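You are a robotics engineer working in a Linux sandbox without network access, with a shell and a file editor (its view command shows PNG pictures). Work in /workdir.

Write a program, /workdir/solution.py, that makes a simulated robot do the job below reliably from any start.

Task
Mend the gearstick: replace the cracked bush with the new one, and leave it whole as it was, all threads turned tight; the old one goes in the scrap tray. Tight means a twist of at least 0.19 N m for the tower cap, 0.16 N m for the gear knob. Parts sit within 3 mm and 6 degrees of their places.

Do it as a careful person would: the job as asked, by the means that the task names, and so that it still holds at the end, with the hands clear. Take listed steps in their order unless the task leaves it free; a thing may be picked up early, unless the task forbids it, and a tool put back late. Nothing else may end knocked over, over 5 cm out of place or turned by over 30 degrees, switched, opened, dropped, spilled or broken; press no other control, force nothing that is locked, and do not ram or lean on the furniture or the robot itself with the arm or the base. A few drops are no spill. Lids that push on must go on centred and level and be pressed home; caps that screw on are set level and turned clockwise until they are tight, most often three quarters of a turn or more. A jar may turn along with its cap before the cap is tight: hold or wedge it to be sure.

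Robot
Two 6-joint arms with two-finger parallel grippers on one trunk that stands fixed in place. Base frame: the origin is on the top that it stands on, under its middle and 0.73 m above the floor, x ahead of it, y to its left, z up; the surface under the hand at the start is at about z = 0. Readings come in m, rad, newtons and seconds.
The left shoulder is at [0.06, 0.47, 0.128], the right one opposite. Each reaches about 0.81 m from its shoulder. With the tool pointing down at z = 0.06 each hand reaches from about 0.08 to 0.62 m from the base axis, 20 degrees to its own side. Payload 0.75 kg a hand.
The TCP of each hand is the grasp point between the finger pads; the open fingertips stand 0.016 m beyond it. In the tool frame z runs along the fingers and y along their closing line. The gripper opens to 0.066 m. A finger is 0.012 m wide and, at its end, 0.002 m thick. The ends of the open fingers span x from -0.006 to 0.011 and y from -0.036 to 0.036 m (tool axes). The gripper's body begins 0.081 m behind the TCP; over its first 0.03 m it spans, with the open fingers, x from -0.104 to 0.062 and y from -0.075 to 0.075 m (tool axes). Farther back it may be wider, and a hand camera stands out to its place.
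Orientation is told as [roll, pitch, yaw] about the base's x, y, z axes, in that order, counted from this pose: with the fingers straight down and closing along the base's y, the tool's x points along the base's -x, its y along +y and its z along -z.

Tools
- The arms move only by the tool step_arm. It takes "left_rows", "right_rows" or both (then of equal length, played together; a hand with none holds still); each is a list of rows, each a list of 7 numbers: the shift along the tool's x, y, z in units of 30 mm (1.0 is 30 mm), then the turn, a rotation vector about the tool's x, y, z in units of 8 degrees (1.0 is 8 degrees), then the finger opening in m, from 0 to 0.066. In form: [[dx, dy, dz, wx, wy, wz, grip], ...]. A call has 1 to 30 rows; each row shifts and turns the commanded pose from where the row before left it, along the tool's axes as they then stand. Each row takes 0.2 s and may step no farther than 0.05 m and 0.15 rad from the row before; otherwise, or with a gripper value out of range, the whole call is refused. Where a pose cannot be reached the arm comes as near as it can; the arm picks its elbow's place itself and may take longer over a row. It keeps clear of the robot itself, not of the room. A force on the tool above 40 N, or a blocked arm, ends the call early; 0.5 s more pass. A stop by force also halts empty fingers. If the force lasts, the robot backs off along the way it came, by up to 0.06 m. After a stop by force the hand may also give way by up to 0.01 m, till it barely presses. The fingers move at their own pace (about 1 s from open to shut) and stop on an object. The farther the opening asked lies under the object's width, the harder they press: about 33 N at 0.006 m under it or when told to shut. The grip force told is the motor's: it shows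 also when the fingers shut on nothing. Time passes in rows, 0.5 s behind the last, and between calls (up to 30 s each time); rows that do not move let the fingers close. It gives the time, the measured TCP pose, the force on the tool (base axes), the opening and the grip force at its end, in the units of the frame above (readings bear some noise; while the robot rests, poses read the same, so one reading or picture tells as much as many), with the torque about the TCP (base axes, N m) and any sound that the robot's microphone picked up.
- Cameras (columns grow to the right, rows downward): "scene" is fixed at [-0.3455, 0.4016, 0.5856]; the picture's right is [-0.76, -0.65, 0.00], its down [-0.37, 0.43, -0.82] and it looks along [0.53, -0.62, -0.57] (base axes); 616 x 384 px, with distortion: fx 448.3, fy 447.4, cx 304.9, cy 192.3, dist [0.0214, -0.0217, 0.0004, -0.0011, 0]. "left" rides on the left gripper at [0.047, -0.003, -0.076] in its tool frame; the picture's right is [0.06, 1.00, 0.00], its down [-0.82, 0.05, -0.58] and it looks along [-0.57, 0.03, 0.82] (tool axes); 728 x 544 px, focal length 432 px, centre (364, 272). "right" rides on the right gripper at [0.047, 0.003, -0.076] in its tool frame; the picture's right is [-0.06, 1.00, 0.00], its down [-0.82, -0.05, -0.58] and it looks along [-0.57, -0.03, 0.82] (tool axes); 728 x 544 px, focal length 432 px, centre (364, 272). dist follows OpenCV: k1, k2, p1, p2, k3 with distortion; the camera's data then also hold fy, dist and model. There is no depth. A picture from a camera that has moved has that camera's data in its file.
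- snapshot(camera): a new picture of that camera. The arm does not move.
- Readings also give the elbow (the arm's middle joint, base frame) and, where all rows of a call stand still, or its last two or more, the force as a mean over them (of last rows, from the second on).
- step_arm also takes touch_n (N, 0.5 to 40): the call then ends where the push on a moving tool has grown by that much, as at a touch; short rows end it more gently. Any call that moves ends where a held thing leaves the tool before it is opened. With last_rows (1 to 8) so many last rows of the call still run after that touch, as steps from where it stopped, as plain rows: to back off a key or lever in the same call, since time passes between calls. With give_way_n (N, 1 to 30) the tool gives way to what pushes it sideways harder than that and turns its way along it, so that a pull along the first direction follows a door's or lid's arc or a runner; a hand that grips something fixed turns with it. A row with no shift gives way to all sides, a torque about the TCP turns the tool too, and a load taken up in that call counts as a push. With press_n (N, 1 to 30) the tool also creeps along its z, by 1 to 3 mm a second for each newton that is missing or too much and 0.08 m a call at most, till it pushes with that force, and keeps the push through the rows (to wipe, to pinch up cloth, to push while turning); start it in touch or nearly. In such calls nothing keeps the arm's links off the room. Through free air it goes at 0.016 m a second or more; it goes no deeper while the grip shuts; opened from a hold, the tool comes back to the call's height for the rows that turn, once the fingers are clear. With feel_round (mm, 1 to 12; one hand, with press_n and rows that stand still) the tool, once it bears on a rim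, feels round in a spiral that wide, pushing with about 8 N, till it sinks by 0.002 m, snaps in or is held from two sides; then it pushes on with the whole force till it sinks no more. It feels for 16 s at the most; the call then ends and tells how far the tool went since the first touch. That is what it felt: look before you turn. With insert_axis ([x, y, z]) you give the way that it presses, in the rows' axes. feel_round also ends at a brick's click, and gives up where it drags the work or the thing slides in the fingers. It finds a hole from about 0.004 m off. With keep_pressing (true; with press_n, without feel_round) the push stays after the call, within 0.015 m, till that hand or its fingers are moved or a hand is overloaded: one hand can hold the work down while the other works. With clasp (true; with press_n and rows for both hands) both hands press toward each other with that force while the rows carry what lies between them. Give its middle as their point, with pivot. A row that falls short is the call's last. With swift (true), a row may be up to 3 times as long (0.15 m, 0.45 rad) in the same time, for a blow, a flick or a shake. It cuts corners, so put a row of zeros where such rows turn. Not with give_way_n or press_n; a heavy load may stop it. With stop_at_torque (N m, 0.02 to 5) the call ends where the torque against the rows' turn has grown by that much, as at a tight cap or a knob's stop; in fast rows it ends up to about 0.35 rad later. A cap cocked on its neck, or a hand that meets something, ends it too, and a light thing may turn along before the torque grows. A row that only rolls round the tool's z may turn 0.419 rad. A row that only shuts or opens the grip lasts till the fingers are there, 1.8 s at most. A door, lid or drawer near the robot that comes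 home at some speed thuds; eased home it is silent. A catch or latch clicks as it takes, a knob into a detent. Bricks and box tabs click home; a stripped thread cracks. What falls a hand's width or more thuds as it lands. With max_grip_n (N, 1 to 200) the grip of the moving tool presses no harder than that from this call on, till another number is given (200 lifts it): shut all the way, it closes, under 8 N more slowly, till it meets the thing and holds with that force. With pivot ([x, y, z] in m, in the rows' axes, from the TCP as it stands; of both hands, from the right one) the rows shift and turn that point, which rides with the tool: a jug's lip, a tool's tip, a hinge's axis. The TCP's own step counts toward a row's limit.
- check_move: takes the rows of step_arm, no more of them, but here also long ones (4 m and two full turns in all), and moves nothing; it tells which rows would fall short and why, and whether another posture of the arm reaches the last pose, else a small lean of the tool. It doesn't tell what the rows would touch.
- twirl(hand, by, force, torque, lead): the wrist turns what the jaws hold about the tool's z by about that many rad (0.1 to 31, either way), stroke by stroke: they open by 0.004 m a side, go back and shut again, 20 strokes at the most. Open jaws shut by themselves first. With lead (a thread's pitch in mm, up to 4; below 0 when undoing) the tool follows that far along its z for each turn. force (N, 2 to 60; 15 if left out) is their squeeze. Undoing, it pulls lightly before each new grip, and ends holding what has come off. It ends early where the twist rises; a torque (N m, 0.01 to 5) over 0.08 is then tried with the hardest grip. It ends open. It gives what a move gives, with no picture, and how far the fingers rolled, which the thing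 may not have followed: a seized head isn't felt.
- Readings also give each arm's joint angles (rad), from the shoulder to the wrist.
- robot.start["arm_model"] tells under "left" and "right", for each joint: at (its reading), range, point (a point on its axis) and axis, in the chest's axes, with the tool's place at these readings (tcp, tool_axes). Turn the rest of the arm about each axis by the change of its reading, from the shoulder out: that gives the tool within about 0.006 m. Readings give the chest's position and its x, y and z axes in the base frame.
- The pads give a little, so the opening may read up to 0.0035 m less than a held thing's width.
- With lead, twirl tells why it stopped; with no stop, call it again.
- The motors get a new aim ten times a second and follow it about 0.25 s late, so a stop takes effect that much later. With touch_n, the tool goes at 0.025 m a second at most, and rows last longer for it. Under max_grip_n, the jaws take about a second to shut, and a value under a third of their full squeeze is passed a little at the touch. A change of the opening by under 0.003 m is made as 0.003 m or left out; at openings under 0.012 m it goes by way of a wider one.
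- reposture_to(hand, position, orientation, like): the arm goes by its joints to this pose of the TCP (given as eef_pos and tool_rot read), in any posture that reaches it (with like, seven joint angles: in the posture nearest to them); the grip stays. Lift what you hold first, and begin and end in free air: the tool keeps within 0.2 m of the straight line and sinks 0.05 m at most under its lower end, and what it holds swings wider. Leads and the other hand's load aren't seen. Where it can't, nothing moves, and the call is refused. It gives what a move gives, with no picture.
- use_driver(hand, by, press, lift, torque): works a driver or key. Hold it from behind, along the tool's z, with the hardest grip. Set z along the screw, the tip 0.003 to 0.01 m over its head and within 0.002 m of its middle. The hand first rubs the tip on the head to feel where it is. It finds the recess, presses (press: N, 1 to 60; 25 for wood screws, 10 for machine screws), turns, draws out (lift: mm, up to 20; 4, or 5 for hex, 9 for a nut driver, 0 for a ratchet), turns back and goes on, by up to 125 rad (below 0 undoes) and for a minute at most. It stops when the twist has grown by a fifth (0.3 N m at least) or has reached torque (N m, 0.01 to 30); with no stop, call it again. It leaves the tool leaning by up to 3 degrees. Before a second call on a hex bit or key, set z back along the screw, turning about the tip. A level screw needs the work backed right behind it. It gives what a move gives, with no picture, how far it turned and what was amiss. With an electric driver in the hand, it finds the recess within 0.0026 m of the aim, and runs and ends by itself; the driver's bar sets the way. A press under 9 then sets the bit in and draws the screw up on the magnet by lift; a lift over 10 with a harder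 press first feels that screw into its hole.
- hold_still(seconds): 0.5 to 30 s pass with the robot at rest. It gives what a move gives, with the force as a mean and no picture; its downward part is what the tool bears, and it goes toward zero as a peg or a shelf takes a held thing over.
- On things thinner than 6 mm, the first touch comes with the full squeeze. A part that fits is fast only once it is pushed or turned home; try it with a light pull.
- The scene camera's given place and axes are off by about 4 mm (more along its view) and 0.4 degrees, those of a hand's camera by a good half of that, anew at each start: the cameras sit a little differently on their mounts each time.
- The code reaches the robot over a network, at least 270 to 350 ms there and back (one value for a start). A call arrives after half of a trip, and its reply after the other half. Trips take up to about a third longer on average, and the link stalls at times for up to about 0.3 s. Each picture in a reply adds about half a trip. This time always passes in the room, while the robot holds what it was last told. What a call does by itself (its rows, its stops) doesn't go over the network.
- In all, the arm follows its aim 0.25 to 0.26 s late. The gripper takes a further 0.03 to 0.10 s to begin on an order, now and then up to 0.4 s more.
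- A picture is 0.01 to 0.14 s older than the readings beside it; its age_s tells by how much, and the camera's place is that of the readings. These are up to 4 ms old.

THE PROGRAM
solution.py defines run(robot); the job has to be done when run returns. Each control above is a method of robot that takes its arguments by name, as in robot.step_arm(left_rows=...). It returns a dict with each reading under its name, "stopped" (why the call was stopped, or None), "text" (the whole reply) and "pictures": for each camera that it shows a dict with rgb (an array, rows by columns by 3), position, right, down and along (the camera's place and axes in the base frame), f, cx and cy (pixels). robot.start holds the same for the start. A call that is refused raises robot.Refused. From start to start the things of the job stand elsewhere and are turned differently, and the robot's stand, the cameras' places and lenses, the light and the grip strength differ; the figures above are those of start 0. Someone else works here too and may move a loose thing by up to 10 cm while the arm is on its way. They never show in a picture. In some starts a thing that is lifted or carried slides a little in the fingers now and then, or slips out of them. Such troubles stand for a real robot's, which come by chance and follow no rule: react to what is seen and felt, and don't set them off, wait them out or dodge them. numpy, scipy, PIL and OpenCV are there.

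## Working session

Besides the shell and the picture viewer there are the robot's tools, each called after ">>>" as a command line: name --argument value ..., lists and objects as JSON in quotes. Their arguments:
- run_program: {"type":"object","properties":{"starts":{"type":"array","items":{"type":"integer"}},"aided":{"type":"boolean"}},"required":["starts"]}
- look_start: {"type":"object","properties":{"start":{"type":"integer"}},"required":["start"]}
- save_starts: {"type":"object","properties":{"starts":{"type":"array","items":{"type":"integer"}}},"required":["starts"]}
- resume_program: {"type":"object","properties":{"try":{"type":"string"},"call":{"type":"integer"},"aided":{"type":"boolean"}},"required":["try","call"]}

Start 0 reads:
clock: 0.0
left_eef_pos: [0.2876, 0.0023, 0.216]
left_tool_rot: [0.021, 0.012, -0.009]
left_ft_force: [-0.6, 1.2, -0.4]
left_moment: [-0.02, -0.03, 0.04]
left_width: 0.066
left_finger_force: 0.0
left_joint angles: [1.117, 0.721, 0.0, 0.504, 0.002, 1.941, 1.108]
left_elbow: [0.1662, 0.252, 0.314]
right_eef_pos: [0.3946, -0.4688, 0.2102]
right_tool_rot: [-0.002, 0.02, 0.0]
right_ft_force: [0.4, 0.4, 0.9]
right_moment: [0.01, -0.04, 0.0]
right_width: 0.066
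right_finger_force: 0.1
right_joint angles: [0.005, -0.068, 0.0, 1.71, -0.002, 1.518, 0.003]
right_elbow: [0.0989, -0.4699, 0.4311]
chest position: [-0.0001, -0.0002, 0.1281]
chest axes: [[1.0, 0.0, 0.0], [0.0, 1.0, 0.0], [0.0, 0.0, 1.0]]
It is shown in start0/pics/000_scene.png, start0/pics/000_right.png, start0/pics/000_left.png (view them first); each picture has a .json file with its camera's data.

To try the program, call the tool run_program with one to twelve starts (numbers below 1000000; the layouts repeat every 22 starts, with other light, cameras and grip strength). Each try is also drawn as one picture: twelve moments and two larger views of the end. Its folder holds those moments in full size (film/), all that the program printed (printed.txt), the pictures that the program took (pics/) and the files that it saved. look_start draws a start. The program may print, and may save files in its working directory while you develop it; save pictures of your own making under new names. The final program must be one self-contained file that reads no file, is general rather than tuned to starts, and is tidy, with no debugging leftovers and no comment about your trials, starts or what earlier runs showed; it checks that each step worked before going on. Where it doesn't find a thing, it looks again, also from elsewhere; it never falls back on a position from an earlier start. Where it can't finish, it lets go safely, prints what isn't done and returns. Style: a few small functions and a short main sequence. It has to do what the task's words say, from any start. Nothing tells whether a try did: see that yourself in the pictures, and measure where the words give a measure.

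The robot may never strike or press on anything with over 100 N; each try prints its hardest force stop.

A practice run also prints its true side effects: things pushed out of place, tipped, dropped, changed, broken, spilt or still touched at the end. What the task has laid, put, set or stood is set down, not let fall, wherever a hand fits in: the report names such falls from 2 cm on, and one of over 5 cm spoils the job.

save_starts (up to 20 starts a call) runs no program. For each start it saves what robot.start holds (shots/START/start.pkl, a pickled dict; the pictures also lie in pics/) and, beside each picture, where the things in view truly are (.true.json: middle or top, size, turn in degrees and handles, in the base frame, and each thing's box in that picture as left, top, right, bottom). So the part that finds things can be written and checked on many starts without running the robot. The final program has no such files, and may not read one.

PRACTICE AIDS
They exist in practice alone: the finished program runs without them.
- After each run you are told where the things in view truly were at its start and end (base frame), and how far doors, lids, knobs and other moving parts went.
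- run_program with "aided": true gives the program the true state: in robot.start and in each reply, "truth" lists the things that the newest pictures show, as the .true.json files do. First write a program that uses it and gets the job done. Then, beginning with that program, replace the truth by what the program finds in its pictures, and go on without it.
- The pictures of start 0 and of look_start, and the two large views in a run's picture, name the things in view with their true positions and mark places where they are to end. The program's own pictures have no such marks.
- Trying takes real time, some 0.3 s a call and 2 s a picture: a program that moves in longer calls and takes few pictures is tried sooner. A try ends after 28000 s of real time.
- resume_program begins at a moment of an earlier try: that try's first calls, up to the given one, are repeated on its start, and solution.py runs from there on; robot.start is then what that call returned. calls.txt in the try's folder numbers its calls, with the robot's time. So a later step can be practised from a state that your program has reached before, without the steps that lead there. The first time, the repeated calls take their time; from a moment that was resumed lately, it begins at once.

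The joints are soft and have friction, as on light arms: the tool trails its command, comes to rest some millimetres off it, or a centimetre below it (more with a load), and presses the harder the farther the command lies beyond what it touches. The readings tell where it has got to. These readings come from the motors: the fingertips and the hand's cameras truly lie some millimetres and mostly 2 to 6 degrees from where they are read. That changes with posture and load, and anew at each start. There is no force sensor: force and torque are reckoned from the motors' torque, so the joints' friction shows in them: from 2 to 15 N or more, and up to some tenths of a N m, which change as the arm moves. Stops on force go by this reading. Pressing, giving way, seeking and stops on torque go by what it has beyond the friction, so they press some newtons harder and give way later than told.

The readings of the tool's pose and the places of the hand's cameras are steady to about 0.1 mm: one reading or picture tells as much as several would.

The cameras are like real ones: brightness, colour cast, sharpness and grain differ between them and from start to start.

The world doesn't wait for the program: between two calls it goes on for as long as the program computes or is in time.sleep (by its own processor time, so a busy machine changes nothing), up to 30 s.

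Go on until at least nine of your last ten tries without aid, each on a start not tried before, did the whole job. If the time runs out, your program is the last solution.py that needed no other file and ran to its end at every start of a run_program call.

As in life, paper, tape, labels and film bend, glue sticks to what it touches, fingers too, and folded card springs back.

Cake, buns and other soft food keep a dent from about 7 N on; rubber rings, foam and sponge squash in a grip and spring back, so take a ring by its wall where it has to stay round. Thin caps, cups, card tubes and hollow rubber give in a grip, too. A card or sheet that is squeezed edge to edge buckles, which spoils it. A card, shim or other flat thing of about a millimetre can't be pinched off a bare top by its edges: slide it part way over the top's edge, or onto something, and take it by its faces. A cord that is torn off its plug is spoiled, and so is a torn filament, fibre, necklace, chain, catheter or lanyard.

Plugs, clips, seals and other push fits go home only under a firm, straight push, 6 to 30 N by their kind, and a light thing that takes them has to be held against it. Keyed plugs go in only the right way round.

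```bash
cd /workdir; ls -laR . | head -50; cat start0/pics/*.json
```

```text
.:
total 16
drwxr-xr-x  4 agent agent 4096 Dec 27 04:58 .
drwxr-xr-x 22 root  root  4096 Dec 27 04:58 ..
drwxr-xr-x  2 agent agent 4096 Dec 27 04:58 pics
drwxr-xr-x  3 agent agent 4096 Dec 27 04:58 start0

./pics:
total 8
drwxr-xr-x 2 agent agent 4096 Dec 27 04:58 .
drwxr-xr-x 4 agent agent 4096 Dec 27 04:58 ..

./start0:
total 12
drwxr-xr-x 3 agent agent 4096 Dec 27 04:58 .
drwxr-xr-x 4 agent agent 4096 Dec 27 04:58 ..
drwxr-xr-x 2 agent agent 4096 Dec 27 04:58 pics

./start0/pics:
total 1216
drwxr-xr-x 2 agent agent   4096 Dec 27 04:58 .
drwxr-xr-x 3 agent agent   4096 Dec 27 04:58 ..
-rw-r--r-- 1 agent agent    199 Jan  1  1970 000_left.json
-rw-r--r-- 1 agent agent 400045 Jan  1  1970 000_left.png
-rw-r--r-- 1 agent agent    201 Jan  1  1970 000_right.json
-rw-r--r-- 1 agent agent 413283 Jan  1  1970 000_right.png
-rw-r--r-- 1 agent agent    279 Jan  1  1970 000_scene.json
-rw-r--r-- 1 agent agent 408552 Jan  1  1970 000_scene.png
{"position": [0.2412, -0.0021, 0.2934], "right": [-0.0497, 0.9985, 0.0225], "down": [0.8236, 0.0283, 0.5664], "along": [0.5649, 0.0468, -0.8239], "f": 432.3, "cx": 364.0, "cy": 272.0, "age_s": 0.041}{"position": [0.3497, -0.4658, 0.2871], "right": [0.0602, 0.9982, -0.0028], "down": [0.8271, -0.0484, 0.5599], "along": [0.5588, -0.0361, -0.8285], "f": 432.3, "cx": 364.0, "cy": 272.0, "age_s": 0.027}{"position": [-0.3455, 0.4016, 0.5856], "right": [-0.7602, -0.6497, 0.0], "down": [-0.3703, 0.4332, -0.8217], "along": [0.5339, -0.6246, -0.5699], "f": 448.3, "cx": 304.9, "cy": 192.3, "fy": 447.4, "dist": [0.0214, -0.0217, 0.0004, -0.0011, 0], "model": "radial", "age_s": 0.017}
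```

View /workdir/start0/pics/000_scene.png

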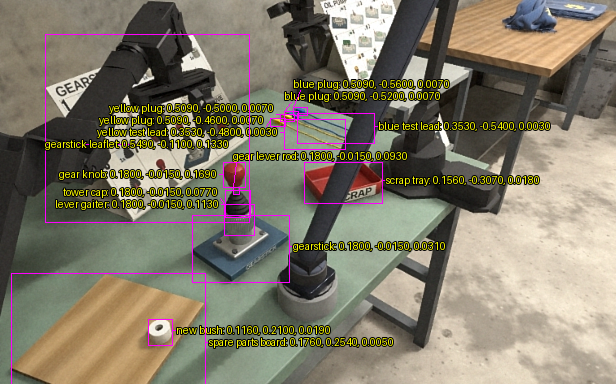

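View /workdir/start0/pics/000_right.png

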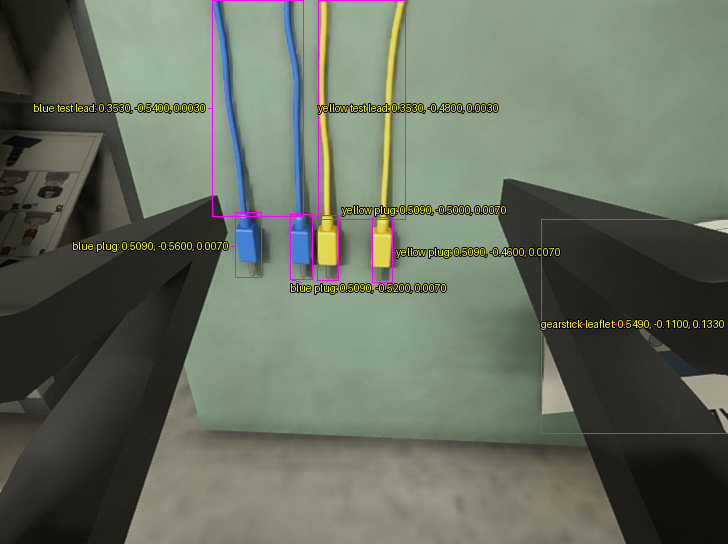

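View /workdir/start0/pics/000_left.png

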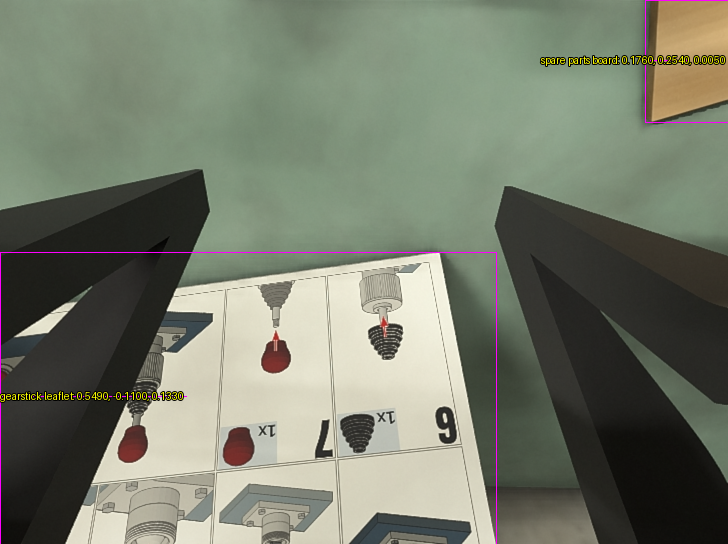

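>>> save_starts --starts '[0,1,2,3,4,5,6,7,8,9,10,11]'

```text
shots/0: start.pkl, pics/000_scene.true.json, pics/000_right.true.json, pics/000_left.true.json
shots/1: start.pkl, pics/000_scene.true.json, pics/000_right.true.json, pics/000_left.true.json
shots/2: start.pkl, pics/000_scene.true.json, pics/000_right.true.json, pics/000_left.true.json
shots/3: start.pkl, pics/000_scene.true.json, pics/000_right.true.json, pics/000_left.true.json
shots/4: start.pkl, pics/000_scene.true.json, pics/000_right.true.json, pics/000_left.true.json
shots/5: start.pkl, pics/000_scene.true.json, pics/000_right.true.json, pics/000_left.true.json
shots/6: start.pkl, pics/000_scene.true.json, pics/000_right.true.json, pics/000_left.true.json
shots/7: start.pkl, pics/000_scene.true.json, pics/000_right.true.json, pics/000_left.true.json
shots/8: start.pkl, pics/000_scene.true.json, pics/000_right.true.json, pics/000_left.true.json
shots/9: start.pkl, pics/000_scene.true.json, pics/000_right.true.json, pics/000_left.true.json
shots/10: start.pkl, pics/000_scene.true.json, pics/000_right.true.json, pics/000_left.true.json
shots/11: start.pkl, pics/000_scene.true.json, pics/000_right.true.json, pics/000_left.true.json
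```

```bash
cd /workdir; nproc; free -g; python3 -c "import numpy, scipy, cv2, PIL, sys; print(sys.version, numpy.__version__, scipy.__version__, cv2.__version__)"; pip list 2>/dev/null
```

```text
2
               total        used        free      shared  buff/cache   available
Mem:               3           0           3           0           0           3
Swap:              0           0           0
3.13.15 (main, Aug  5 2026, 12:25:43) [GCC 15.3.0] 2.3.5 1.16.1 4.12.0
```

>>> save_starts --starts '[12,13,14,15,16,17,18,19,20,21]'

```text
shots/12: start.pkl, pics/000_scene.true.json, pics/000_right.true.json, pics/000_left.true.json
shots/13: start.pkl, pics/000_scene.true.json, pics/000_right.true.json, pics/000_left.true.json
shots/14: start.pkl, pics/000_scene.true.json, pics/000_right.true.json, pics/000_left.true.json
shots/15: start.pkl, pics/000_scene.true.json, pics/000_right.true.json, pics/000_left.true.json
shots/16: start.pkl, pics/000_scene.true.json, pics/000_right.true.json, pics/000_left.true.json
shots/17: start.pkl, pics/000_scene.true.json, pics/000_right.true.json, pics/000_left.true.json
shots/18: start.pkl, pics/000_scene.true.json, pics/000_right.true.json, pics/000_left.true.json
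shots/19: start.pkl, pics/000_scene.true.json, pics/000_right.true.json, pics/000_left.true.json
shots/20: start.pkl, pics/000_scene.true.json, pics/000_right.true.json, pics/000_left.true.json
shots/21: start.pkl, pics/000_scene.true.json, pics/000_right.true.json, pics/000_left.true.json
```

```bash
cd /workdir; ls -R shots/0; cat shots/0/pics/000_scene.true.json; python3 -c "
import pickle
s=pickle.load(open('shots/0/start.pkl','rb'))
for k,v in s.items():
    if k=='pictures':
        for c,p in v.items(): print(c,{a:(b.shape if hasattr(b,'shape') and a=='rgb' else b) for a,b in p.items()})
    else: print(k,repr(v))
"
```

```text
shots/0:
pics
start.pkl

shots/0/pics:
000_left.json
000_left.png
000_left.true.json
000_right.json
000_right.png
000_right.true.json
000_scene.json
000_scene.png
000_scene.true.json
{"time_s": 0.0, "things": [{"name": "gearstick", "centre": [0.18, -0.015, 0.031], "size": [0.15, 0.11, 0.062], "yaw": -90.0, "tilt": 0, "foot_top_z": [0.0, 0.062], "box": [192, 215, 289, 282]}, {"name": "gear lever rod", "centre": [0.18, -0.015, 0.093], "size": [0.026, 0.025, 0.134], "yaw": -90.0, "tilt": 0, "foot_top_z": [0.026, 0.16], "box": [233, 187, 239, 194]}, {"name": "new bush", "centre": [0.116, 0.21, 0.019], "size": [0.031, 0.031, 0.02], "yaw": -60.0, "tilt": 0, "foot_top_z": [0.009, 0.029], "box": [148, 319, 172, 345]}, {"name": "lever gaiter", "centre": [0.18, -0.015, 0.113], "size": [0.044, 0.044, 0.038], "yaw": -90.0, "tilt": 0, "foot_top_z": [0.094, 0.132], "box": [225, 190, 250, 217]}, {"name": "tower cap", "centre": [0.18, -0.015, 0.077], "size": [0.053, 0.053, 0.045], "yaw": -90.0, "tilt": 0, "foot_top_z": [0.054, 0.099], "box": [224, 204, 254, 235]}, {"name": "gear knob", "centre": [0.18, -0.015, 0.169], "size": [0.038, 0.037, 0.038], "yaw":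 -90.0, "tilt": 0, "foot_top_z": [0.15, 0.189], "box": [223, 162, 245, 187]}, {"name": "yellow test lead", "centre": [0.353, -0.48, 0.003], "corners": [[0.232, -0.467, 0.002], [0.232, -0.492, 0.002], [0.484, -0.5, 0.007], [0.484, -0.46, 0.007]], "top_z": 0.007, "box": [284, 119, 345, 149]}, {"name": "blue test lead", "centre": [0.353, -0.54, 0.003], "corners": [[0.237, -0.525, 0.002], [0.236, -0.557, 0.002], [0.484, -0.56, 0.007], [0.484, -0.52, 0.007]], "top_z": 0.007, "box": [297, 113, 374, 143]}, {"name": "yellow plug", "centre": [0.509, -0.46, 0.007], "size": [0.014, 0.014, 0.054], "yaw": 90.0, "tilt": 90, "foot_top_z": [0.0, 0.014], "box": [270, 118, 285, 126]}, {"name": "yellow plug", "centre": [0.509, -0.5, 0.007], "size": [0.014, 0.014, 0.054], "yaw": 90.0, "tilt": 90, "foot_top_z": [0.0, 0.014], "box": [280, 114, 294, 121]}, {"name": "blue plug", "centre": [0.509, -0.52, 0.007], "size": [0.014, 0.014, 0.054], "yaw": 90.0, "tilt": 90, "foot_top_z": [0.0, 0.014], "box": [284, 111, 298, 119]}, {"name": "blue plug", "centre": [0.509, -0.56, 0.007], "size": [0.014, 0.014, 0.054], "yaw": 90.0, "tilt": 90, "foot_top_z": [0.0, 0.014], "box": [293, 107, 307, 115]}, {"name": "gearstick leaflet", "centre": [0.549, -0.11, 0.133], "size": [0.42, 0.193, 0.265], "yaw": -78.0, "tilt": 0, "foot_top_z": [0.0, 0.265], "box": [45, 34, 249, 222]}, {"name": "spare parts board", "centre": [0.176, 0.254, 0.005], "size": [0.2, 0.2, 0.009], "yaw": -69.0, "tilt": 0, "foot_top_z": [0.0, 0.009], "box": [11, 273, 205, 388]}, {"name": "scrap tray", "centre": [0.156, -0.307, 0.018], "size": [0.15, 0.11, 0.035], "yaw": -116.0, "tilt": 0, "foot_top_z": [0.0, 0.035], "box": [304, 162, 382, 203]}]}stopped None
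text 'clock: 0.0\nleft_eef_pos: [0.2876, 0.0023, 0.216]\nleft_tool_rot: [0.021, 0.012, -0.009]\nleft_ft_force: [-0.6, 1.2, -0.4]\nleft_moment: [-0.02, -0.03, 0.04]\nleft_width: 0.066\nleft_finger_force: 0.0\nleft_joint angles: [1.117, 0.721, 0.0, 0.504, 0.002, 1.941, 1.108]\nleft_elbow: [0.1662, 0.252, 0.314]\nright_eef_pos: [0.3946, -0.4688, 0.2102]\nright_tool_rot: [-0.002, 0.02, 0.0]\nright_ft_force: [0.4, 0.4, 0.9]\nright_moment: [0.01, -0.04, 0.0]\nright_width: 0.066\nright_finger_force: 0.1\nright_joint angles: [0.005, -0.068, 0.0, 1.71, -0.002, 1.518, 0.003]\nright_elbow: [0.0989, -0.4699, 0.4311]\nchest position: [-0.0001, -0.0002, 0.1281]\nchest axes: [[1.0, 0.0, 0.0], [0.0, 1.0, 0.0], [0.0, 0.0, 1.0]]'
clock 0.0
left_eef_pos [0.2876, 0.0023, 0.216]
left_tool_rot [0.021, 0.012, -0.009]
left_ft_force [-0.6, 1.2, -0.4]
left_moment [-0.02, -0.03, 0.04]
left_width 0.066
left_finger_force 0.0
left_joint angles [1.117, 0.721, 0.0, 0.504, 0.002, 1.941, 1.108]
left_elbow [0.1662, 0.252, 0.314]
right_eef_pos [0.3946, -0.4688, 0.2102]
right_tool_rot [-0.002, 0.02, 0.0]
right_ft_force [0.4, 0.4, 0.9]
right_moment [0.01, -0.04, 0.0]
right_width 0.066
right_finger_force 0.1
right_joint angles [0.005, -0.068, 0.0, 1.71, -0.002, 1.518, 0.003]
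right_elbow [0.0989, -0.4699, 0.4311]
chest position [-0.0001, -0.0002, 0.1281]
chest axes [[1.0, 0.0, 0.0], [0.0, 1.0, 0.0], [0.0, 0.0, 1.0]]
scene {'position': array([-0.3455,  0.4016,  0.5856]), 'right': array([-0.7602, -0.6497,  0.    ]), 'down': array([-0.3703,  0.4332, -0.8217]), 'along': array([ 0.5339, -0.6246, -0.5699]), 'f': 448.3, 'cx': 304.9, 'cy': 192.3, 'fy': 447.4, 'dist': array([ 0.0214, -0.0217,  0.0004, -0.0011,  0.    ]), 'model': 'radial', 'age_s': 0.017, 'rgb': (384, 616, 3)}
right {'position': array([ 0.3497, -0.4658,  0.2871]), 'right': array([ 0.0602,  0.9982, -0.0028]), 'down': array([ 0.8271, -0.0484,  0.5599]), 'along': array([ 0.5588, -0.0361, -0.8285]), 'f': 432.3, 'cx': 364.0, 'cy': 272.0, 'age_s': 0.027, 'rgb': (544, 728, 3)}
left {'position': array([ 0.2412, -0.0021,  0.2934]), 'right': array([-0.0497,  0.9985,  0.0225]), 'down': array([0.8236, 0.0283, 0.5664]), 'along': array([ 0.5649,  0.0468, -0.8239]), 'f': 432.3, 'cx': 364.0, 'cy': 272.0, 'age_s': 0.041, 'rgb': (544, 728, 3)}
arm_model {'left': {'at': [1.11753, 0.72117, 0.0, 0.50405, 0.00157, 1.94116, 1.10811], 'range': [[-3.05433, 3.05433], [-1.81514, 1.22173], [0.0, 0.0], [0.03491, 3.10669], [-3.05433, 3.05433], [-1.8326, 2.19911], [-3.05433, 3.05433]], 'point': [[0.06, 0.47, -0.048], [0.06, 0.47, 0.0], [0.06, 0.47, 0.0], [0.1663, 0.2517, 0.186], [0.2487, 0.0825, 0.2538], [0.2899, -0.002, 0.2876], [0.2887, 0.0002, 0.1829]], 'axis': [[0.0, 0.0, -1.0], [0.899, 0.4379, 0.0], [0.0, 0.0, 0.0], [0.899, 0.4379, 0.0], [-0.412, 0.8459, -0.3387], [0.8993, 0.4374, -0.0015], [0.0122, -0.0216, 0.9997]], 'slides': [False, False, False, False, False, False, False], 'tcp': [0.2876, 0.0023, 0.088], 'tool_axes': [[-0.9999, 0.0091, 0.0116], [0.0093, 0.9997, 0.0215], [-0.0114, 0.0216, -0.9997]]}, 'right':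 {'at': [0.00471, -0.06772, 0.0, 1.7106, -0.00192, 1.51826, 0.00367], 'range': [[-3.05433, 3.05433], [-1.81514, 1.22173], [0.0, 0.0], [0.03491, 3.10669], [-3.05433, 3.05433], [-1.8326, 2.19911], [-3.05433, 3.05433]], 'point': [[0.06, -0.47, -0.048], [0.06, -0.47, 0.0], [0.06, -0.47, 0.0], [0.0991, -0.4698, 0.3034], [0.2986, -0.4689, 0.289], [0.3983, -0.4684, 0.2818], [0.3963, -0.4686, 0.1771]], 'axis': [[0.0, 0.0, 1.0], [-0.0047, 1.0, 0.0], [0.0, 0.0, 0.0], [-0.0047, 1.0, 0.0], [0.9974, 0.0047, -0.0719], [-0.0049, 1.0, -0.0018], [-0.0194, -0.0019, -0.9998]], 'slides': [False, False, False, False, False, False, False], 'tcp': [0.3945, -0.4688, 0.0821], 'tool_axes': [[-0.9998, -0.0003, 0.0186], [-0.0004, 1.0, -0.0019], [-0.0186, -0.0019, -0.9998]]}}
```

```bash
cd /workdir; cat > sum.py <<'E'
import pickle, json, numpy as np
from PIL import Image
for i in range(22):
    s=pickle.load(open(f'shots/{i}/start.pkl','rb'))
    th={}
    for c in ['scene','left','right']:
        for t in json.load(open(f'shots/{i}/pics/000_{c}.true.json'))['things']:
            th.setdefault(t['name'],t)
    print(i,'L',s['left_eef_pos'],s['left_tool_rot'],'R',s['right_eef_pos'],s['right_tool_rot'],'chest',s['chest position'], 'cam',s['pictures']['scene']['position'], s['arm_model']['left']['point'][1])
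    for n,t in th.items():
        if 'plug' in n or 'lead' in n: continue
        print('   ',n,t['centre'],t.get('size'),t.get('yaw'),t.get('foot_top_z'))
W=Image.new('RGB',(616*3,384*4))
for k in range(2):
    W=Image.new('RGB',(616*3,384*4))
    for j in range(12):
        i=k*12+j
        if i>=22: break
        s=pickle.load(open(f'shots/{i}/start.pkl','rb'))
        W.paste(Image.fromarray(s['pictures']['scene']['rgb']),((j%3)*616,(j//3)*384))
    W.save(f'pics/scenes{k}.png')
E
python3 sum.py
```

```text
0 L [0.2876, 0.0023, 0.216] [0.021, 0.012, -0.009] R [0.3946, -0.4688, 0.2102] [-0.002, 0.02, 0.0] chest [-0.0001, -0.0002, 0.1281] cam [-0.3455  0.4016  0.5856] [0.06, 0.47, 0.0]
    gearstick [0.18, -0.015, 0.031] [0.15, 0.11, 0.062] -90.0 [0.0, 0.062]
    gear lever rod [0.18, -0.015, 0.093] [0.026, 0.025, 0.134] -90.0 [0.026, 0.16]
    new bush [0.116, 0.21, 0.019] [0.031, 0.031, 0.02] -60.0 [0.009, 0.029]
    lever gaiter [0.18, -0.015, 0.113] [0.044, 0.044, 0.038] -90.0 [0.094, 0.132]
    tower cap [0.18, -0.015, 0.077] [0.053, 0.053, 0.045] -90.0 [0.054, 0.099]
    gear knob [0.18, -0.015, 0.169] [0.038, 0.037, 0.038] -90.0 [0.15, 0.189]
    gearstick leaflet [0.549, -0.11, 0.133] [0.42, 0.193, 0.265] -78.0 [0.0, 0.265]
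    spare parts board [0.176, 0.254, 0.005] [0.2, 0.2, 0.009] -69.0 [0.0, 0.009]
    scrap tray [0.156, -0.307, 0.018] [0.15, 0.11, 0.035] -116.0 [0.0, 0.035]
1 L [0.3256, 0.1377, 0.2175] [0.017, 0.014, -0.003] R [0.3303, -0.1202, 0.2177] [-0.016, 0.014, 0.011] chest [-0.0001, -0.0002, 0.128] cam [-0.6076  0.4437  0.9154] [0.06, 0.47, 0.0]
    gearstick [0.18, 0.035, 0.031] [0.15, 0.11, 0.062] -90.0 [0.0, 0.062]
    new bush [0.17, 0.272, 0.019] [0.031, 0.031, 0.02] 97.0 [0.009, 0.029]
    lever gaiter [0.18, 0.035, 0.113] [0.044, 0.044, 0.038] -90.0 [0.094, 0.132]
    tower cap [0.18, 0.035, 0.077] [0.053, 0.053, 0.045] -90.0 [0.054, 0.099]
    gear knob [0.18, 0.035, 0.169] [0.038, 0.037, 0.038] -90.0 [0.15, 0.189]
    gearstick leaflet [0.519, 0.127, 0.133] [0.42, 0.193, 0.265] -75.0 [0.0, 0.265]
    scrap tray [0.192, -0.195, 0.018] [0.15, 0.11, 0.035] -61.0 [0.0, 0.035]
    spare parts board [0.138, 0.259, 0.005] [0.2, 0.2, 0.009] -68.0 [0.0, 0.009]
2 L [0.2876, -0.0027, 0.2164] [0.021, 0.01, -0.007] R [0.3949, -0.4708, 0.2097] [0.0, 0.019, 0.003] chest [-0.0002, 0.0001, 0.1281] cam [-0.335   0.3198  0.6306] [0.06, 0.47, 0.0]
    gearstick [0.18, -0.015, 0.031] [0.15, 0.11, 0.062] -90.0 [0.0, 0.062]
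    gear lever rod [0.18, -0.015, 0.093] [0.026, 0.025, 0.134] -90.0 [0.026, 0.16]
    new bush [0.217, 0.126, 0.016] [0.031, 0.031, 0.02] 93.0 [-0.002, 0.033]
    lever gaiter [0.18, -0.015, 0.113] [0.044, 0.044, 0.038] -90.0 [0.094, 0.132]
    tower cap [0.18, -0.015, 0.077] [0.053, 0.053, 0.045] -90.0 [0.054, 0.099]
    gear knob [0.18, -0.015, 0.169] [0.038, 0.037, 0.038] -90.0 [0.15, 0.189]Traceback (most recent call last):
  File "/workdir/sum.py", line 12, in <module>
    print('   ',n,t['centre'],t.get('size'),t.get('yaw'),t.get('foot_top_z'))
                  ~^^^^^^^^^^
KeyError: 'centre'
```

```bash
cd /workdir; sed -i "s/t\['centre'\],t.get('size'),t.get('yaw')/t.get('centre',t),t.get('size'),t.get('yaw'),t.get('tilt')/" sum.py; python3 sum.py | grep -v -e 'lever gaiter' -e 'tower cap' -e 'gear knob' -e 'lever rod'
```

```text
0 L [0.2876, 0.0023, 0.216] [0.021, 0.012, -0.009] R [0.3946, -0.4688, 0.2102] [-0.002, 0.02, 0.0] chest [-0.0001, -0.0002, 0.1281] cam [-0.3455  0.4016  0.5856] [0.06, 0.47, 0.0]
    gearstick [0.18, -0.015, 0.031] [0.15, 0.11, 0.062] -90.0 0 [0.0, 0.062]
    new bush [0.116, 0.21, 0.019] [0.031, 0.031, 0.02] -60.0 0 [0.009, 0.029]
    gearstick leaflet [0.549, -0.11, 0.133] [0.42, 0.193, 0.265] -78.0 0 [0.0, 0.265]
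    spare parts board [0.176, 0.254, 0.005] [0.2, 0.2, 0.009] -69.0 0 [0.0, 0.009]
    scrap tray [0.156, -0.307, 0.018] [0.15, 0.11, 0.035] -116.0 0 [0.0, 0.035]
1 L [0.3256, 0.1377, 0.2175] [0.017, 0.014, -0.003] R [0.3303, -0.1202, 0.2177] [-0.016, 0.014, 0.011] chest [-0.0001, -0.0002, 0.128] cam [-0.6076  0.4437  0.9154] [0.06, 0.47, 0.0]
    gearstick [0.18, 0.035, 0.031] [0.15, 0.11, 0.062] -90.0 0 [0.0, 0.062]
    new bush [0.17, 0.272, 0.019] [0.031, 0.031, 0.02] 97.0 0 [0.009, 0.029]
    gearstick leaflet [0.519, 0.127, 0.133] [0.42, 0.193, 0.265] -75.0 0 [0.0, 0.265]
    scrap tray [0.192, -0.195, 0.018] [0.15, 0.11, 0.035] -61.0 0 [0.0, 0.035]
    spare parts board [0.138, 0.259, 0.005] [0.2, 0.2, 0.009] -68.0 0 [0.0, 0.009]
2 L [0.2876, -0.0027, 0.2164] [0.021, 0.01, -0.007] R [0.3949, -0.4708, 0.2097] [0.0, 0.019, 0.003] chest [-0.0002, 0.0001, 0.1281] cam [-0.335   0.3198  0.6306] [0.06, 0.47, 0.0]
    gearstick [0.18, -0.015, 0.031] [0.15, 0.11, 0.062] -90.0 0 [0.0, 0.062]
    new bush [0.217, 0.126, 0.016] [0.031, 0.031, 0.02] 93.0 26 [-0.002, 0.033]
    scrap tray {'name': 'scrap tray', 'top': [0.106, -0.28, 0.004], 'size': [0.14, 0.1], 'yaw': 99.0} [0.14, 0.1] 99.0 None None
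    gearstick leaflet [0.529, -0.07, 0.133] [0.42, 0.193, 0.265] -73.0 0 [0.0, 0.265]
    spare parts board [0.129, 0.208, 0.005] [0.2, 0.2, 0.009] -68.0 0 [0.0, 0.009]
3 L [0.3316, 0.1212, 0.2175] [0.017, 0.014, -0.005] R [0.3251, -0.1345, 0.2172] [-0.018, 0.016, 0.007] chest [-0.0001, 0.0001, 0.1278] cam [-0.3551  0.2862  0.8403] [0.06, 0.47, 0.0]
    gearstick [0.13, 0.035, 0.031] [0.15, 0.11, 0.062] -90.0 0 [0.0, 0.062]
    new bush [0.018, 0.206, 0.019] [0.031, 0.031, 0.02] -70.0 0 [0.009, 0.029]
    scrap tray {'name': 'scrap tray', 'top': [0.028, -0.192, 0.004], 'size': [0.14, 0.1], 'yaw': 77.0} [0.14, 0.1] 77.0 None None
    gearstick leaflet [0.485, 0.107, 0.133] [0.42, 0.193, 0.265] -74.0 0 [0.0, 0.265]
    spare parts board [0.114, 0.256, 0.005] [0.2, 0.2, 0.009] -89.0 0 [0.0, 0.009]
4 L [0.2768, 0.0819, 0.2691] [0.019, 0.011, -0.007] R [0.2632, -0.1173, 0.2769] [-0.019, 0.012, 0.007] chest [-0.0001, -0.0001, 0.1281] cam [-0.2623 -0.4328  0.8017] [0.06, 0.47, 0.0]
    gearstick [0.18, 0.035, 0.031] [0.15, 0.11, 0.062] -90.0 0 [0.0, 0.062]
    new bush [0.107, 0.165, 0.015] [0.031, 0.031, 0.02] -35.0 20 [-0.002, 0.032]
    scrap tray {'name': 'scrap tray', 'top': [0.146, -0.264, 0.004], 'size': [0.14, 0.1], 'yaw': 95.0} [0.14, 0.1] 95.0 None None
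    spare parts board [0.199, 0.273, 0.005] [0.2, 0.2, 0.009] -77.0 0 [0.0, 0.009]
    gearstick leaflet [0.565, -0.017, 0.133] [0.42, 0.193, 0.265] -107.0 0 [0.0, 0.265]
5 L [0.3364, 0.1063, 0.2171] [0.019, 0.014, -0.007] R [0.3316, -0.1174, 0.2179] [-0.018, 0.014, 0.007] chest [0.0001, -0.0, 0.1279] cam [-0.6735 -0.9552  1.1227] [0.06, 0.47, 0.0]
    gearstick [0.18, 0.035, 0.031] [0.15, 0.11, 0.062] -90.0 0 [0.0, 0.062]
    new bush [0.047, 0.193, 0.01] [0.031, 0.031, 0.02] -48.0 0 [0.0, 0.02]
    scrap tray {'name': 'scrap tray', 'top': [0.14, -0.181, 0.004], 'size': [0.14, 0.1], 'yaw': 105.0} [0.14, 0.1] 105.0 None None
    gearstick leaflet [0.542, -0.066, 0.133] [0.42, 0.193, 0.265] -88.0 0 [0.0, 0.265]
    spare parts board [0.187, 0.26, 0.005] [0.2, 0.2, 0.009] -116.0 0 [0.0, 0.009]
6 L [0.3481, 0.0518, 0.2167] [0.019, 0.012, -0.005] R [0.3098, -0.2815, 0.309] [-0.011, 0.016, 0.004] chest [-0.0, -0.0, 0.128] cam [ 0.1304 -0.8419  0.4618] [0.06, 0.47, 0.0]
    gearstick [0.18, -0.015, 0.031] [0.15, 0.11, 0.062] -90.0 0 [0.0, 0.062]
    new bush [0.064, 0.175, 0.016] [0.031, 0.031, 0.02] -88.0 29 [-0.003, 0.035]
    scrap tray {'name': 'scrap tray', 'top': [0.199, -0.296, 0.004], 'size': [0.14, 0.1], 'yaw': 71.0} [0.14, 0.1] 71.0 None None
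    gearstick leaflet [0.527, -0.027, 0.133] [0.42, 0.193, 0.265] -85.0 0 [0.0, 0.265]
    spare parts board [0.14, 0.268, 0.005] [0.2, 0.2, 0.009] -65.0 0 [0.0, 0.009]
7 L [0.3477, 0.0577, 0.2169] [0.018, 0.012, -0.005] R [0.2885, -0.2052, 0.2996] [-0.016, 0.012, 0.005] chest [0.0001, 0.0, 0.1279] cam [-0.3652 -0.6872  0.5157] [0.06, 0.47, 0.0]
    gearstick [0.18, -0.015, 0.031] [0.15, 0.11, 0.062] -90.0 0 [0.0, 0.062]
    new bush [0.185, 0.155, 0.019] [0.031, 0.031, 0.02] 116.0 0 [0.009, 0.029]
    scrap tray {'name': 'scrap tray', 'top': [0.097, -0.251, 0.004], 'size': [0.14, 0.1], 'yaw': 107.0} [0.14, 0.1] 107.0 None None
    gearstick leaflet [0.538, 0.079, 0.133] [0.42, 0.193, 0.265] -104.0 0 [0.0, 0.265]
    spare parts board [0.162, 0.219, 0.005] [0.2, 0.2, 0.009] -109.0 0 [0.0, 0.009]
8 L [0.2874, -0.0067, 0.2158] [0.021, 0.01, -0.009] R [0.4375, -0.3714, 0.2185] [-0.005, 0.019, 0.004] chest [0.0, 0.0, 0.1279] cam [-0.3837  0.3931  0.6509] [0.06, 0.47, 0.0]
    gearstick [0.13, -0.015, 0.031] [0.15, 0.11, 0.062] -90.0 0 [0.0, 0.062]
    new bush [0.164, 0.094, 0.016] [0.031, 0.031, 0.02] -7.0 90 [-0.004, 0.035]
    scrap tray {'name': 'scrap tray', 'top': [0.047, -0.214, 0.004], 'size': [0.14, 0.1], 'yaw': 95.0} [0.14, 0.1] 95.0 None None
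    gearstick leaflet [0.506, -0.032, 0.133] [0.42, 0.193, 0.265] -93.0 0 [0.0, 0.265]
    spare parts board [0.133, 0.223, 0.005] [0.2, 0.2, 0.009] -101.0 0 [0.0, 0.009]
9 L [0.2875, 0.0179, 0.2163] [0.021, 0.01, -0.005] R [0.3196, -0.3749, 0.2983] [-0.007, 0.016, 0.004] chest [0.0001, -0.0002, 0.128] cam [-0.2591 -0.6447  0.6846] [0.06, 0.47, 0.0]
    gearstick [0.13, -0.015, 0.031] [0.15, 0.11, 0.062] -90.0 0 [0.0, 0.062]
    new bush [0.161, 0.2, 0.019] [0.031, 0.031, 0.02] 136.0 0 [0.009, 0.029]
    scrap tray {'name': 'scrap tray', 'top': [0.147, -0.249, 0.004], 'size': [0.14, 0.1], 'yaw': 122.0} [0.14, 0.1] 122.0 None None
    gearstick leaflet [0.48, 0.043, 0.133] [0.42, 0.193, 0.265] -98.0 0 [0.0, 0.265]
    spare parts board [0.105, 0.22, 0.005] [0.2, 0.2, 0.009] -100.0 0 [0.0, 0.009]
10 L [0.287, 0.0124, 0.2165] [0.021, 0.01, -0.008] R [0.3704, -0.3439, 0.2463] [-0.009, 0.019, 0.004] chest [0.0, 0.0001, 0.1281] cam [-0.226  -0.4918  0.7971] [0.06, 0.47, 0.0]
    gearstick [0.13, -0.015, 0.031] [0.15, 0.11, 0.062] -90.0 0 [0.0, 0.062]
    new bush [-0.023, 0.25, 0.019] [0.031, 0.031, 0.02] 139.0 0 [0.009, 0.029]
    scrap tray {'name': 'scrap tray', 'top': [0.119, -0.275, 0.004], 'size': [0.14, 0.1], 'yaw': 78.0} [0.14, 0.1] 78.0 None None
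    gearstick leaflet [0.486, -0.072, 0.133] [0.42, 0.193, 0.265] -87.0 0 [0.0, 0.265]
    spare parts board [0.037, 0.212, 0.005] [0.2, 0.2, 0.009] -78.0 0 [0.0, 0.009]
11 L [0.3321, 0.1191, 0.2605] [0.016, 0.014, -0.003] R [0.3072, -0.1748, 0.2629] [-0.014, 0.012, 0.002] chest [0.0, -0.0001, 0.1281] cam [-0.092   0.4724  0.8803] [0.06, 0.47, 0.0]
    gearstick [0.18, 0.035, 0.031] [0.15, 0.11, 0.062] -90.0 0 [0.0, 0.062]
    new bush [0.045, 0.147, 0.01] [0.031, 0.031, 0.02] 35.0 0 [0.0, 0.02]
    scrap tray {'name': 'scrap tray', 'top': [0.055, -0.24, 0.004], 'size': [0.14, 0.1], 'yaw': 110.0} [0.14, 0.1] 110.0 None None
    gearstick leaflet [0.55, 0.048, 0.133] [0.42, 0.193, 0.265] -106.0 0 [0.0, 0.265]
    spare parts board [0.195, 0.254, 0.005] [0.2, 0.2, 0.009] -89.0 0 [0.0, 0.009]
12 L [0.3948, 0.4689, 0.2024] [0.002, 0.018, -0.005] R [0.3939, -0.4691, 0.2017] [-0.002, 0.021, 0.002] chest [-0.0002, -0.0001, 0.128] cam [-0.1043 -0.5381  0.9703] [0.06, 0.47, 0.0]
    gearstick [0.13, -0.015, 0.031] [0.15, 0.11, 0.062] -90.0 0 [0.0, 0.062]
    new bush [0.054, 0.243, 0.019] [0.031, 0.031, 0.02] 148.0 0 [0.009, 0.029]
    scrap tray {'name': 'scrap tray', 'top': [0.153, -0.304, 0.004], 'size': [0.14, 0.1], 'yaw': 129.0} [0.14, 0.1] 129.0 None None
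13 L [0.2873, -0.0068, 0.2164] [0.019, 0.01, -0.007] R [0.3096, -0.2825, 0.339] [-0.012, 0.012, 0.003] chest [-0.0001, -0.0, 0.128] cam [-0.5435 -0.6274  0.9091] [0.06, 0.47, 0.0]
    gearstick [0.13, -0.015, 0.031] [0.15, 0.11, 0.062] -90.0 0 [0.0, 0.062]
    new bush [0.086, 0.247, 0.019] [0.031, 0.031, 0.02] 1.0 0 [0.009, 0.029]
    scrap tray {'name': 'scrap tray', 'top': [0.167, -0.27, 0.004], 'size': [0.14, 0.1], 'yaw': 121.0} [0.14, 0.1] 121.0 None None
    gearstick leaflet [0.485, -0.015, 0.133] [0.42, 0.193, 0.265] -108.0 0 [0.0, 0.265]
    spare parts board [0.066, 0.226, 0.005] [0.2, 0.2, 0.009] -122.0 0 [0.0, 0.009]
14 L [0.3222, 0.1442, 0.2179] [0.016, 0.014, -0.004] R [0.3226, -0.1431, 0.2179] [-0.018, 0.011, 0.007] chest [0.0001, -0.0001, 0.1281] cam [-0.0977  0.0027  0.6458] [0.06, 0.47, 0.0]
    gearstick [0.18, 0.035, 0.031] [0.15, 0.11, 0.062] -90.0 0 [0.0, 0.062]
    new bush [0.115, 0.246, 0.019] [0.031, 0.031, 0.02] 53.0 0 [0.009, 0.029]
    scrap tray {'name': 'scrap tray', 'top': [0.167, -0.182, 0.004], 'size': [0.14, 0.1], 'yaw': 53.0} [0.14, 0.1] 53.0 None None
    gearstick leaflet [0.538, 0.133, 0.133] [0.42, 0.193, 0.265] -91.0 0 [0.0, 0.265]
    spare parts board [0.086, 0.25, 0.005] [0.2, 0.2, 0.009] -74.0 0 [0.0, 0.009]
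15 L [0.2785, 0.0769, 0.2672] [0.017, 0.01, -0.005] R [0.371, -0.1901, 0.218] [-0.014, 0.016, 0.007] chest [-0.0001, 0.0, 0.128] cam [-0.3116  0.5259  0.6059] [0.06, 0.47, 0.0]
    gearstick [0.18, 0.035, 0.031] [0.15, 0.11, 0.062] -90.0 0 [0.0, 0.062]
    new bush [0.108, 0.23, 0.019] [0.031, 0.031, 0.02] -143.0 0 [0.009, 0.029]
    scrap tray {'name': 'scrap tray', 'top': [0.129, -0.215, 0.004], 'size': [0.14, 0.1], 'yaw': 97.0} [0.14, 0.1] 97.0 None None
    gearstick leaflet [0.541, 0.11, 0.133] [0.42, 0.193, 0.265] -78.0 0 [0.0, 0.265]
    spare parts board [0.117, 0.251, 0.005] [0.2, 0.2, 0.009] -90.0 0 [0.0, 0.009]
16 L [0.35, 0.042, 0.2161] [0.019, 0.014, -0.005] R [0.4058, -0.3696, 0.2522] [-0.002, 0.017, 0.003] chest [0.0001, 0.0, 0.1279] cam [-0.2581 -0.3556  0.8953] [0.06, 0.47, 0.0]
    gearstick [0.13, -0.015, 0.031] [0.15, 0.11, 0.062] -90.0 0 [0.0, 0.062]
    new bush [0.142, 0.161, 0.019] [0.031, 0.031, 0.02] -159.0 0 [0.009, 0.029]
    scrap tray {'name': 'scrap tray', 'top': [0.162, -0.195, 0.004], 'size': [0.14, 0.1], 'yaw': 101.0} [0.14, 0.1] 101.0 None None
    gearstick leaflet [0.504, 0.042, 0.133] [0.42, 0.193, 0.265] -107.0 0 [0.0, 0.265]
    spare parts board [0.07, 0.226, 0.005] [0.2, 0.2, 0.009] -64.0 0 [0.0, 0.009]
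17 L [0.3263, 0.1342, 0.2182] [0.016, 0.012, -0.005] R [0.3263, -0.1318, 0.2175] [-0.017, 0.014, 0.007] chest [-0.0, -0.0, 0.128] cam [-0.3404 -0.3532  0.7202] [0.06, 0.47, 0.0]
    gearstick [0.18, 0.035, 0.031] [0.15, 0.11, 0.062] -90.0 0 [0.0, 0.062]
    new bush [0.136, 0.225, 0.019] [0.031, 0.031, 0.02] -45.0 0 [0.009, 0.029]
    scrap tray {'name': 'scrap tray', 'top': [0.187, -0.178, 0.004], 'size': [0.14, 0.1], 'yaw': 62.0} [0.14, 0.1] 62.0 None None
    gearstick leaflet [0.544, 0.071, 0.133] [0.42, 0.193, 0.265] -111.0 0 [0.0, 0.265]
    spare parts board [0.212, 0.264, 0.005] [0.2, 0.2, 0.009] -114.0 0 [0.0, 0.009]
18 L [0.3398, 0.0941, 0.2169] [0.018, 0.014, -0.007] R [0.3272, -0.1304, 0.2181] [-0.018, 0.014, 0.007] chest [0.0001, 0.0001, 0.1278] cam [-0.604   0.4038  1.0658] [0.06, 0.47, 0.0]
    gearstick [0.18, 0.035, 0.031] [0.15, 0.11, 0.062] -90.0 0 [0.0, 0.062]
    new bush [0.164, 0.25, 0.019] [0.031, 0.031, 0.02] -163.0 0 [0.009, 0.029]
    scrap tray {'name': 'scrap tray', 'top': [0.081, -0.245, 0.004], 'size': [0.14, 0.1], 'yaw': 90.0} [0.14, 0.1] 90.0 None None
    gearstick leaflet [0.53, 0.084, 0.133] [0.42, 0.193, 0.265] -72.0 0 [0.0, 0.265]
    spare parts board [0.216, 0.276, 0.005] [0.2, 0.2, 0.009] -60.0 0 [0.0, 0.009]
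19 L [0.2867, 0.0116, 0.2162] [0.021, 0.012, -0.011] R [0.3136, -0.3874, 0.2553] [-0.005, 0.017, 0.0] chest [-0.0001, -0.0, 0.1279] cam [-0.4589 -1.2517  1.2088] [0.06, 0.47, 0.0]
    gearstick [0.13, -0.015, 0.031] [0.15, 0.11, 0.062] -90.0 0 [0.0, 0.062]
    scrap tray {'name': 'scrap tray', 'top': [0.025, -0.211, 0.004], 'size': [0.14, 0.1], 'yaw': 88.0} [0.14, 0.1] 88.0 None None
    gearstick leaflet [0.503, 0.071, 0.133] [0.42, 0.193, 0.265] -87.0 0 [0.0, 0.265]
    spare parts board [0.094, 0.236, 0.005] [0.2, 0.2, 0.009] -81.0 0 [0.0, 0.009]
20 L [0.3942, 0.4713, 0.2022] [-0.002, 0.018, 0.0] R [0.2725, -0.2257, 0.3284] [-0.014, 0.012, 0.003] chest [-0.0, 0.0001, 0.128] cam [-0.2064 -0.9175  0.9287] [0.06, 0.47, 0.0]
    gearstick [0.13, -0.015, 0.031] [0.15, 0.11, 0.062] -90.0 0 [0.0, 0.062]
    new bush [0.114, 0.227, 0.019] [0.031, 0.031, 0.02] 158.0 0 [0.009, 0.029]
    scrap tray {'name': 'scrap tray', 'top': [0.099, -0.231, 0.004], 'size': [0.14, 0.1], 'yaw': 62.0} [0.14, 0.1] 62.0 None None
    gearstick leaflet [0.487, -0.057, 0.133] [0.42, 0.193, 0.265] -71.0 0 [0.0, 0.265]
21 L [0.317, 0.1567, 0.2609] [0.016, 0.012, -0.002] R [0.3381, -0.0971, 0.2173] [-0.018, 0.014, 0.009] chest [-0.0001, -0.0001, 0.1278] cam [-0.6451 -0.8243  1.1782] [0.06, 0.47, 0.0]
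    gearstick [0.18, 0.035, 0.031] [0.15, 0.11, 0.062] -90.0 0 [0.0, 0.062]
    new bush [0.177, 0.195, 0.019] [0.031, 0.031, 0.02] -112.0 0 [0.009, 0.029]
    scrap tray {'name': 'scrap tray', 'top': [0.198, -0.151, 0.004], 'size': [0.14, 0.1], 'yaw': 80.0} [0.14, 0.1] 80.0 None None
    gearstick leaflet [0.528, -0.04, 0.133] [0.42, 0.193, 0.265] -92.0 0 [0.0, 0.265]
    spare parts board [0.128, 0.261, 0.005] [0.2, 0.2, 0.009] -87.0 0 [0.0, 0.009]
```

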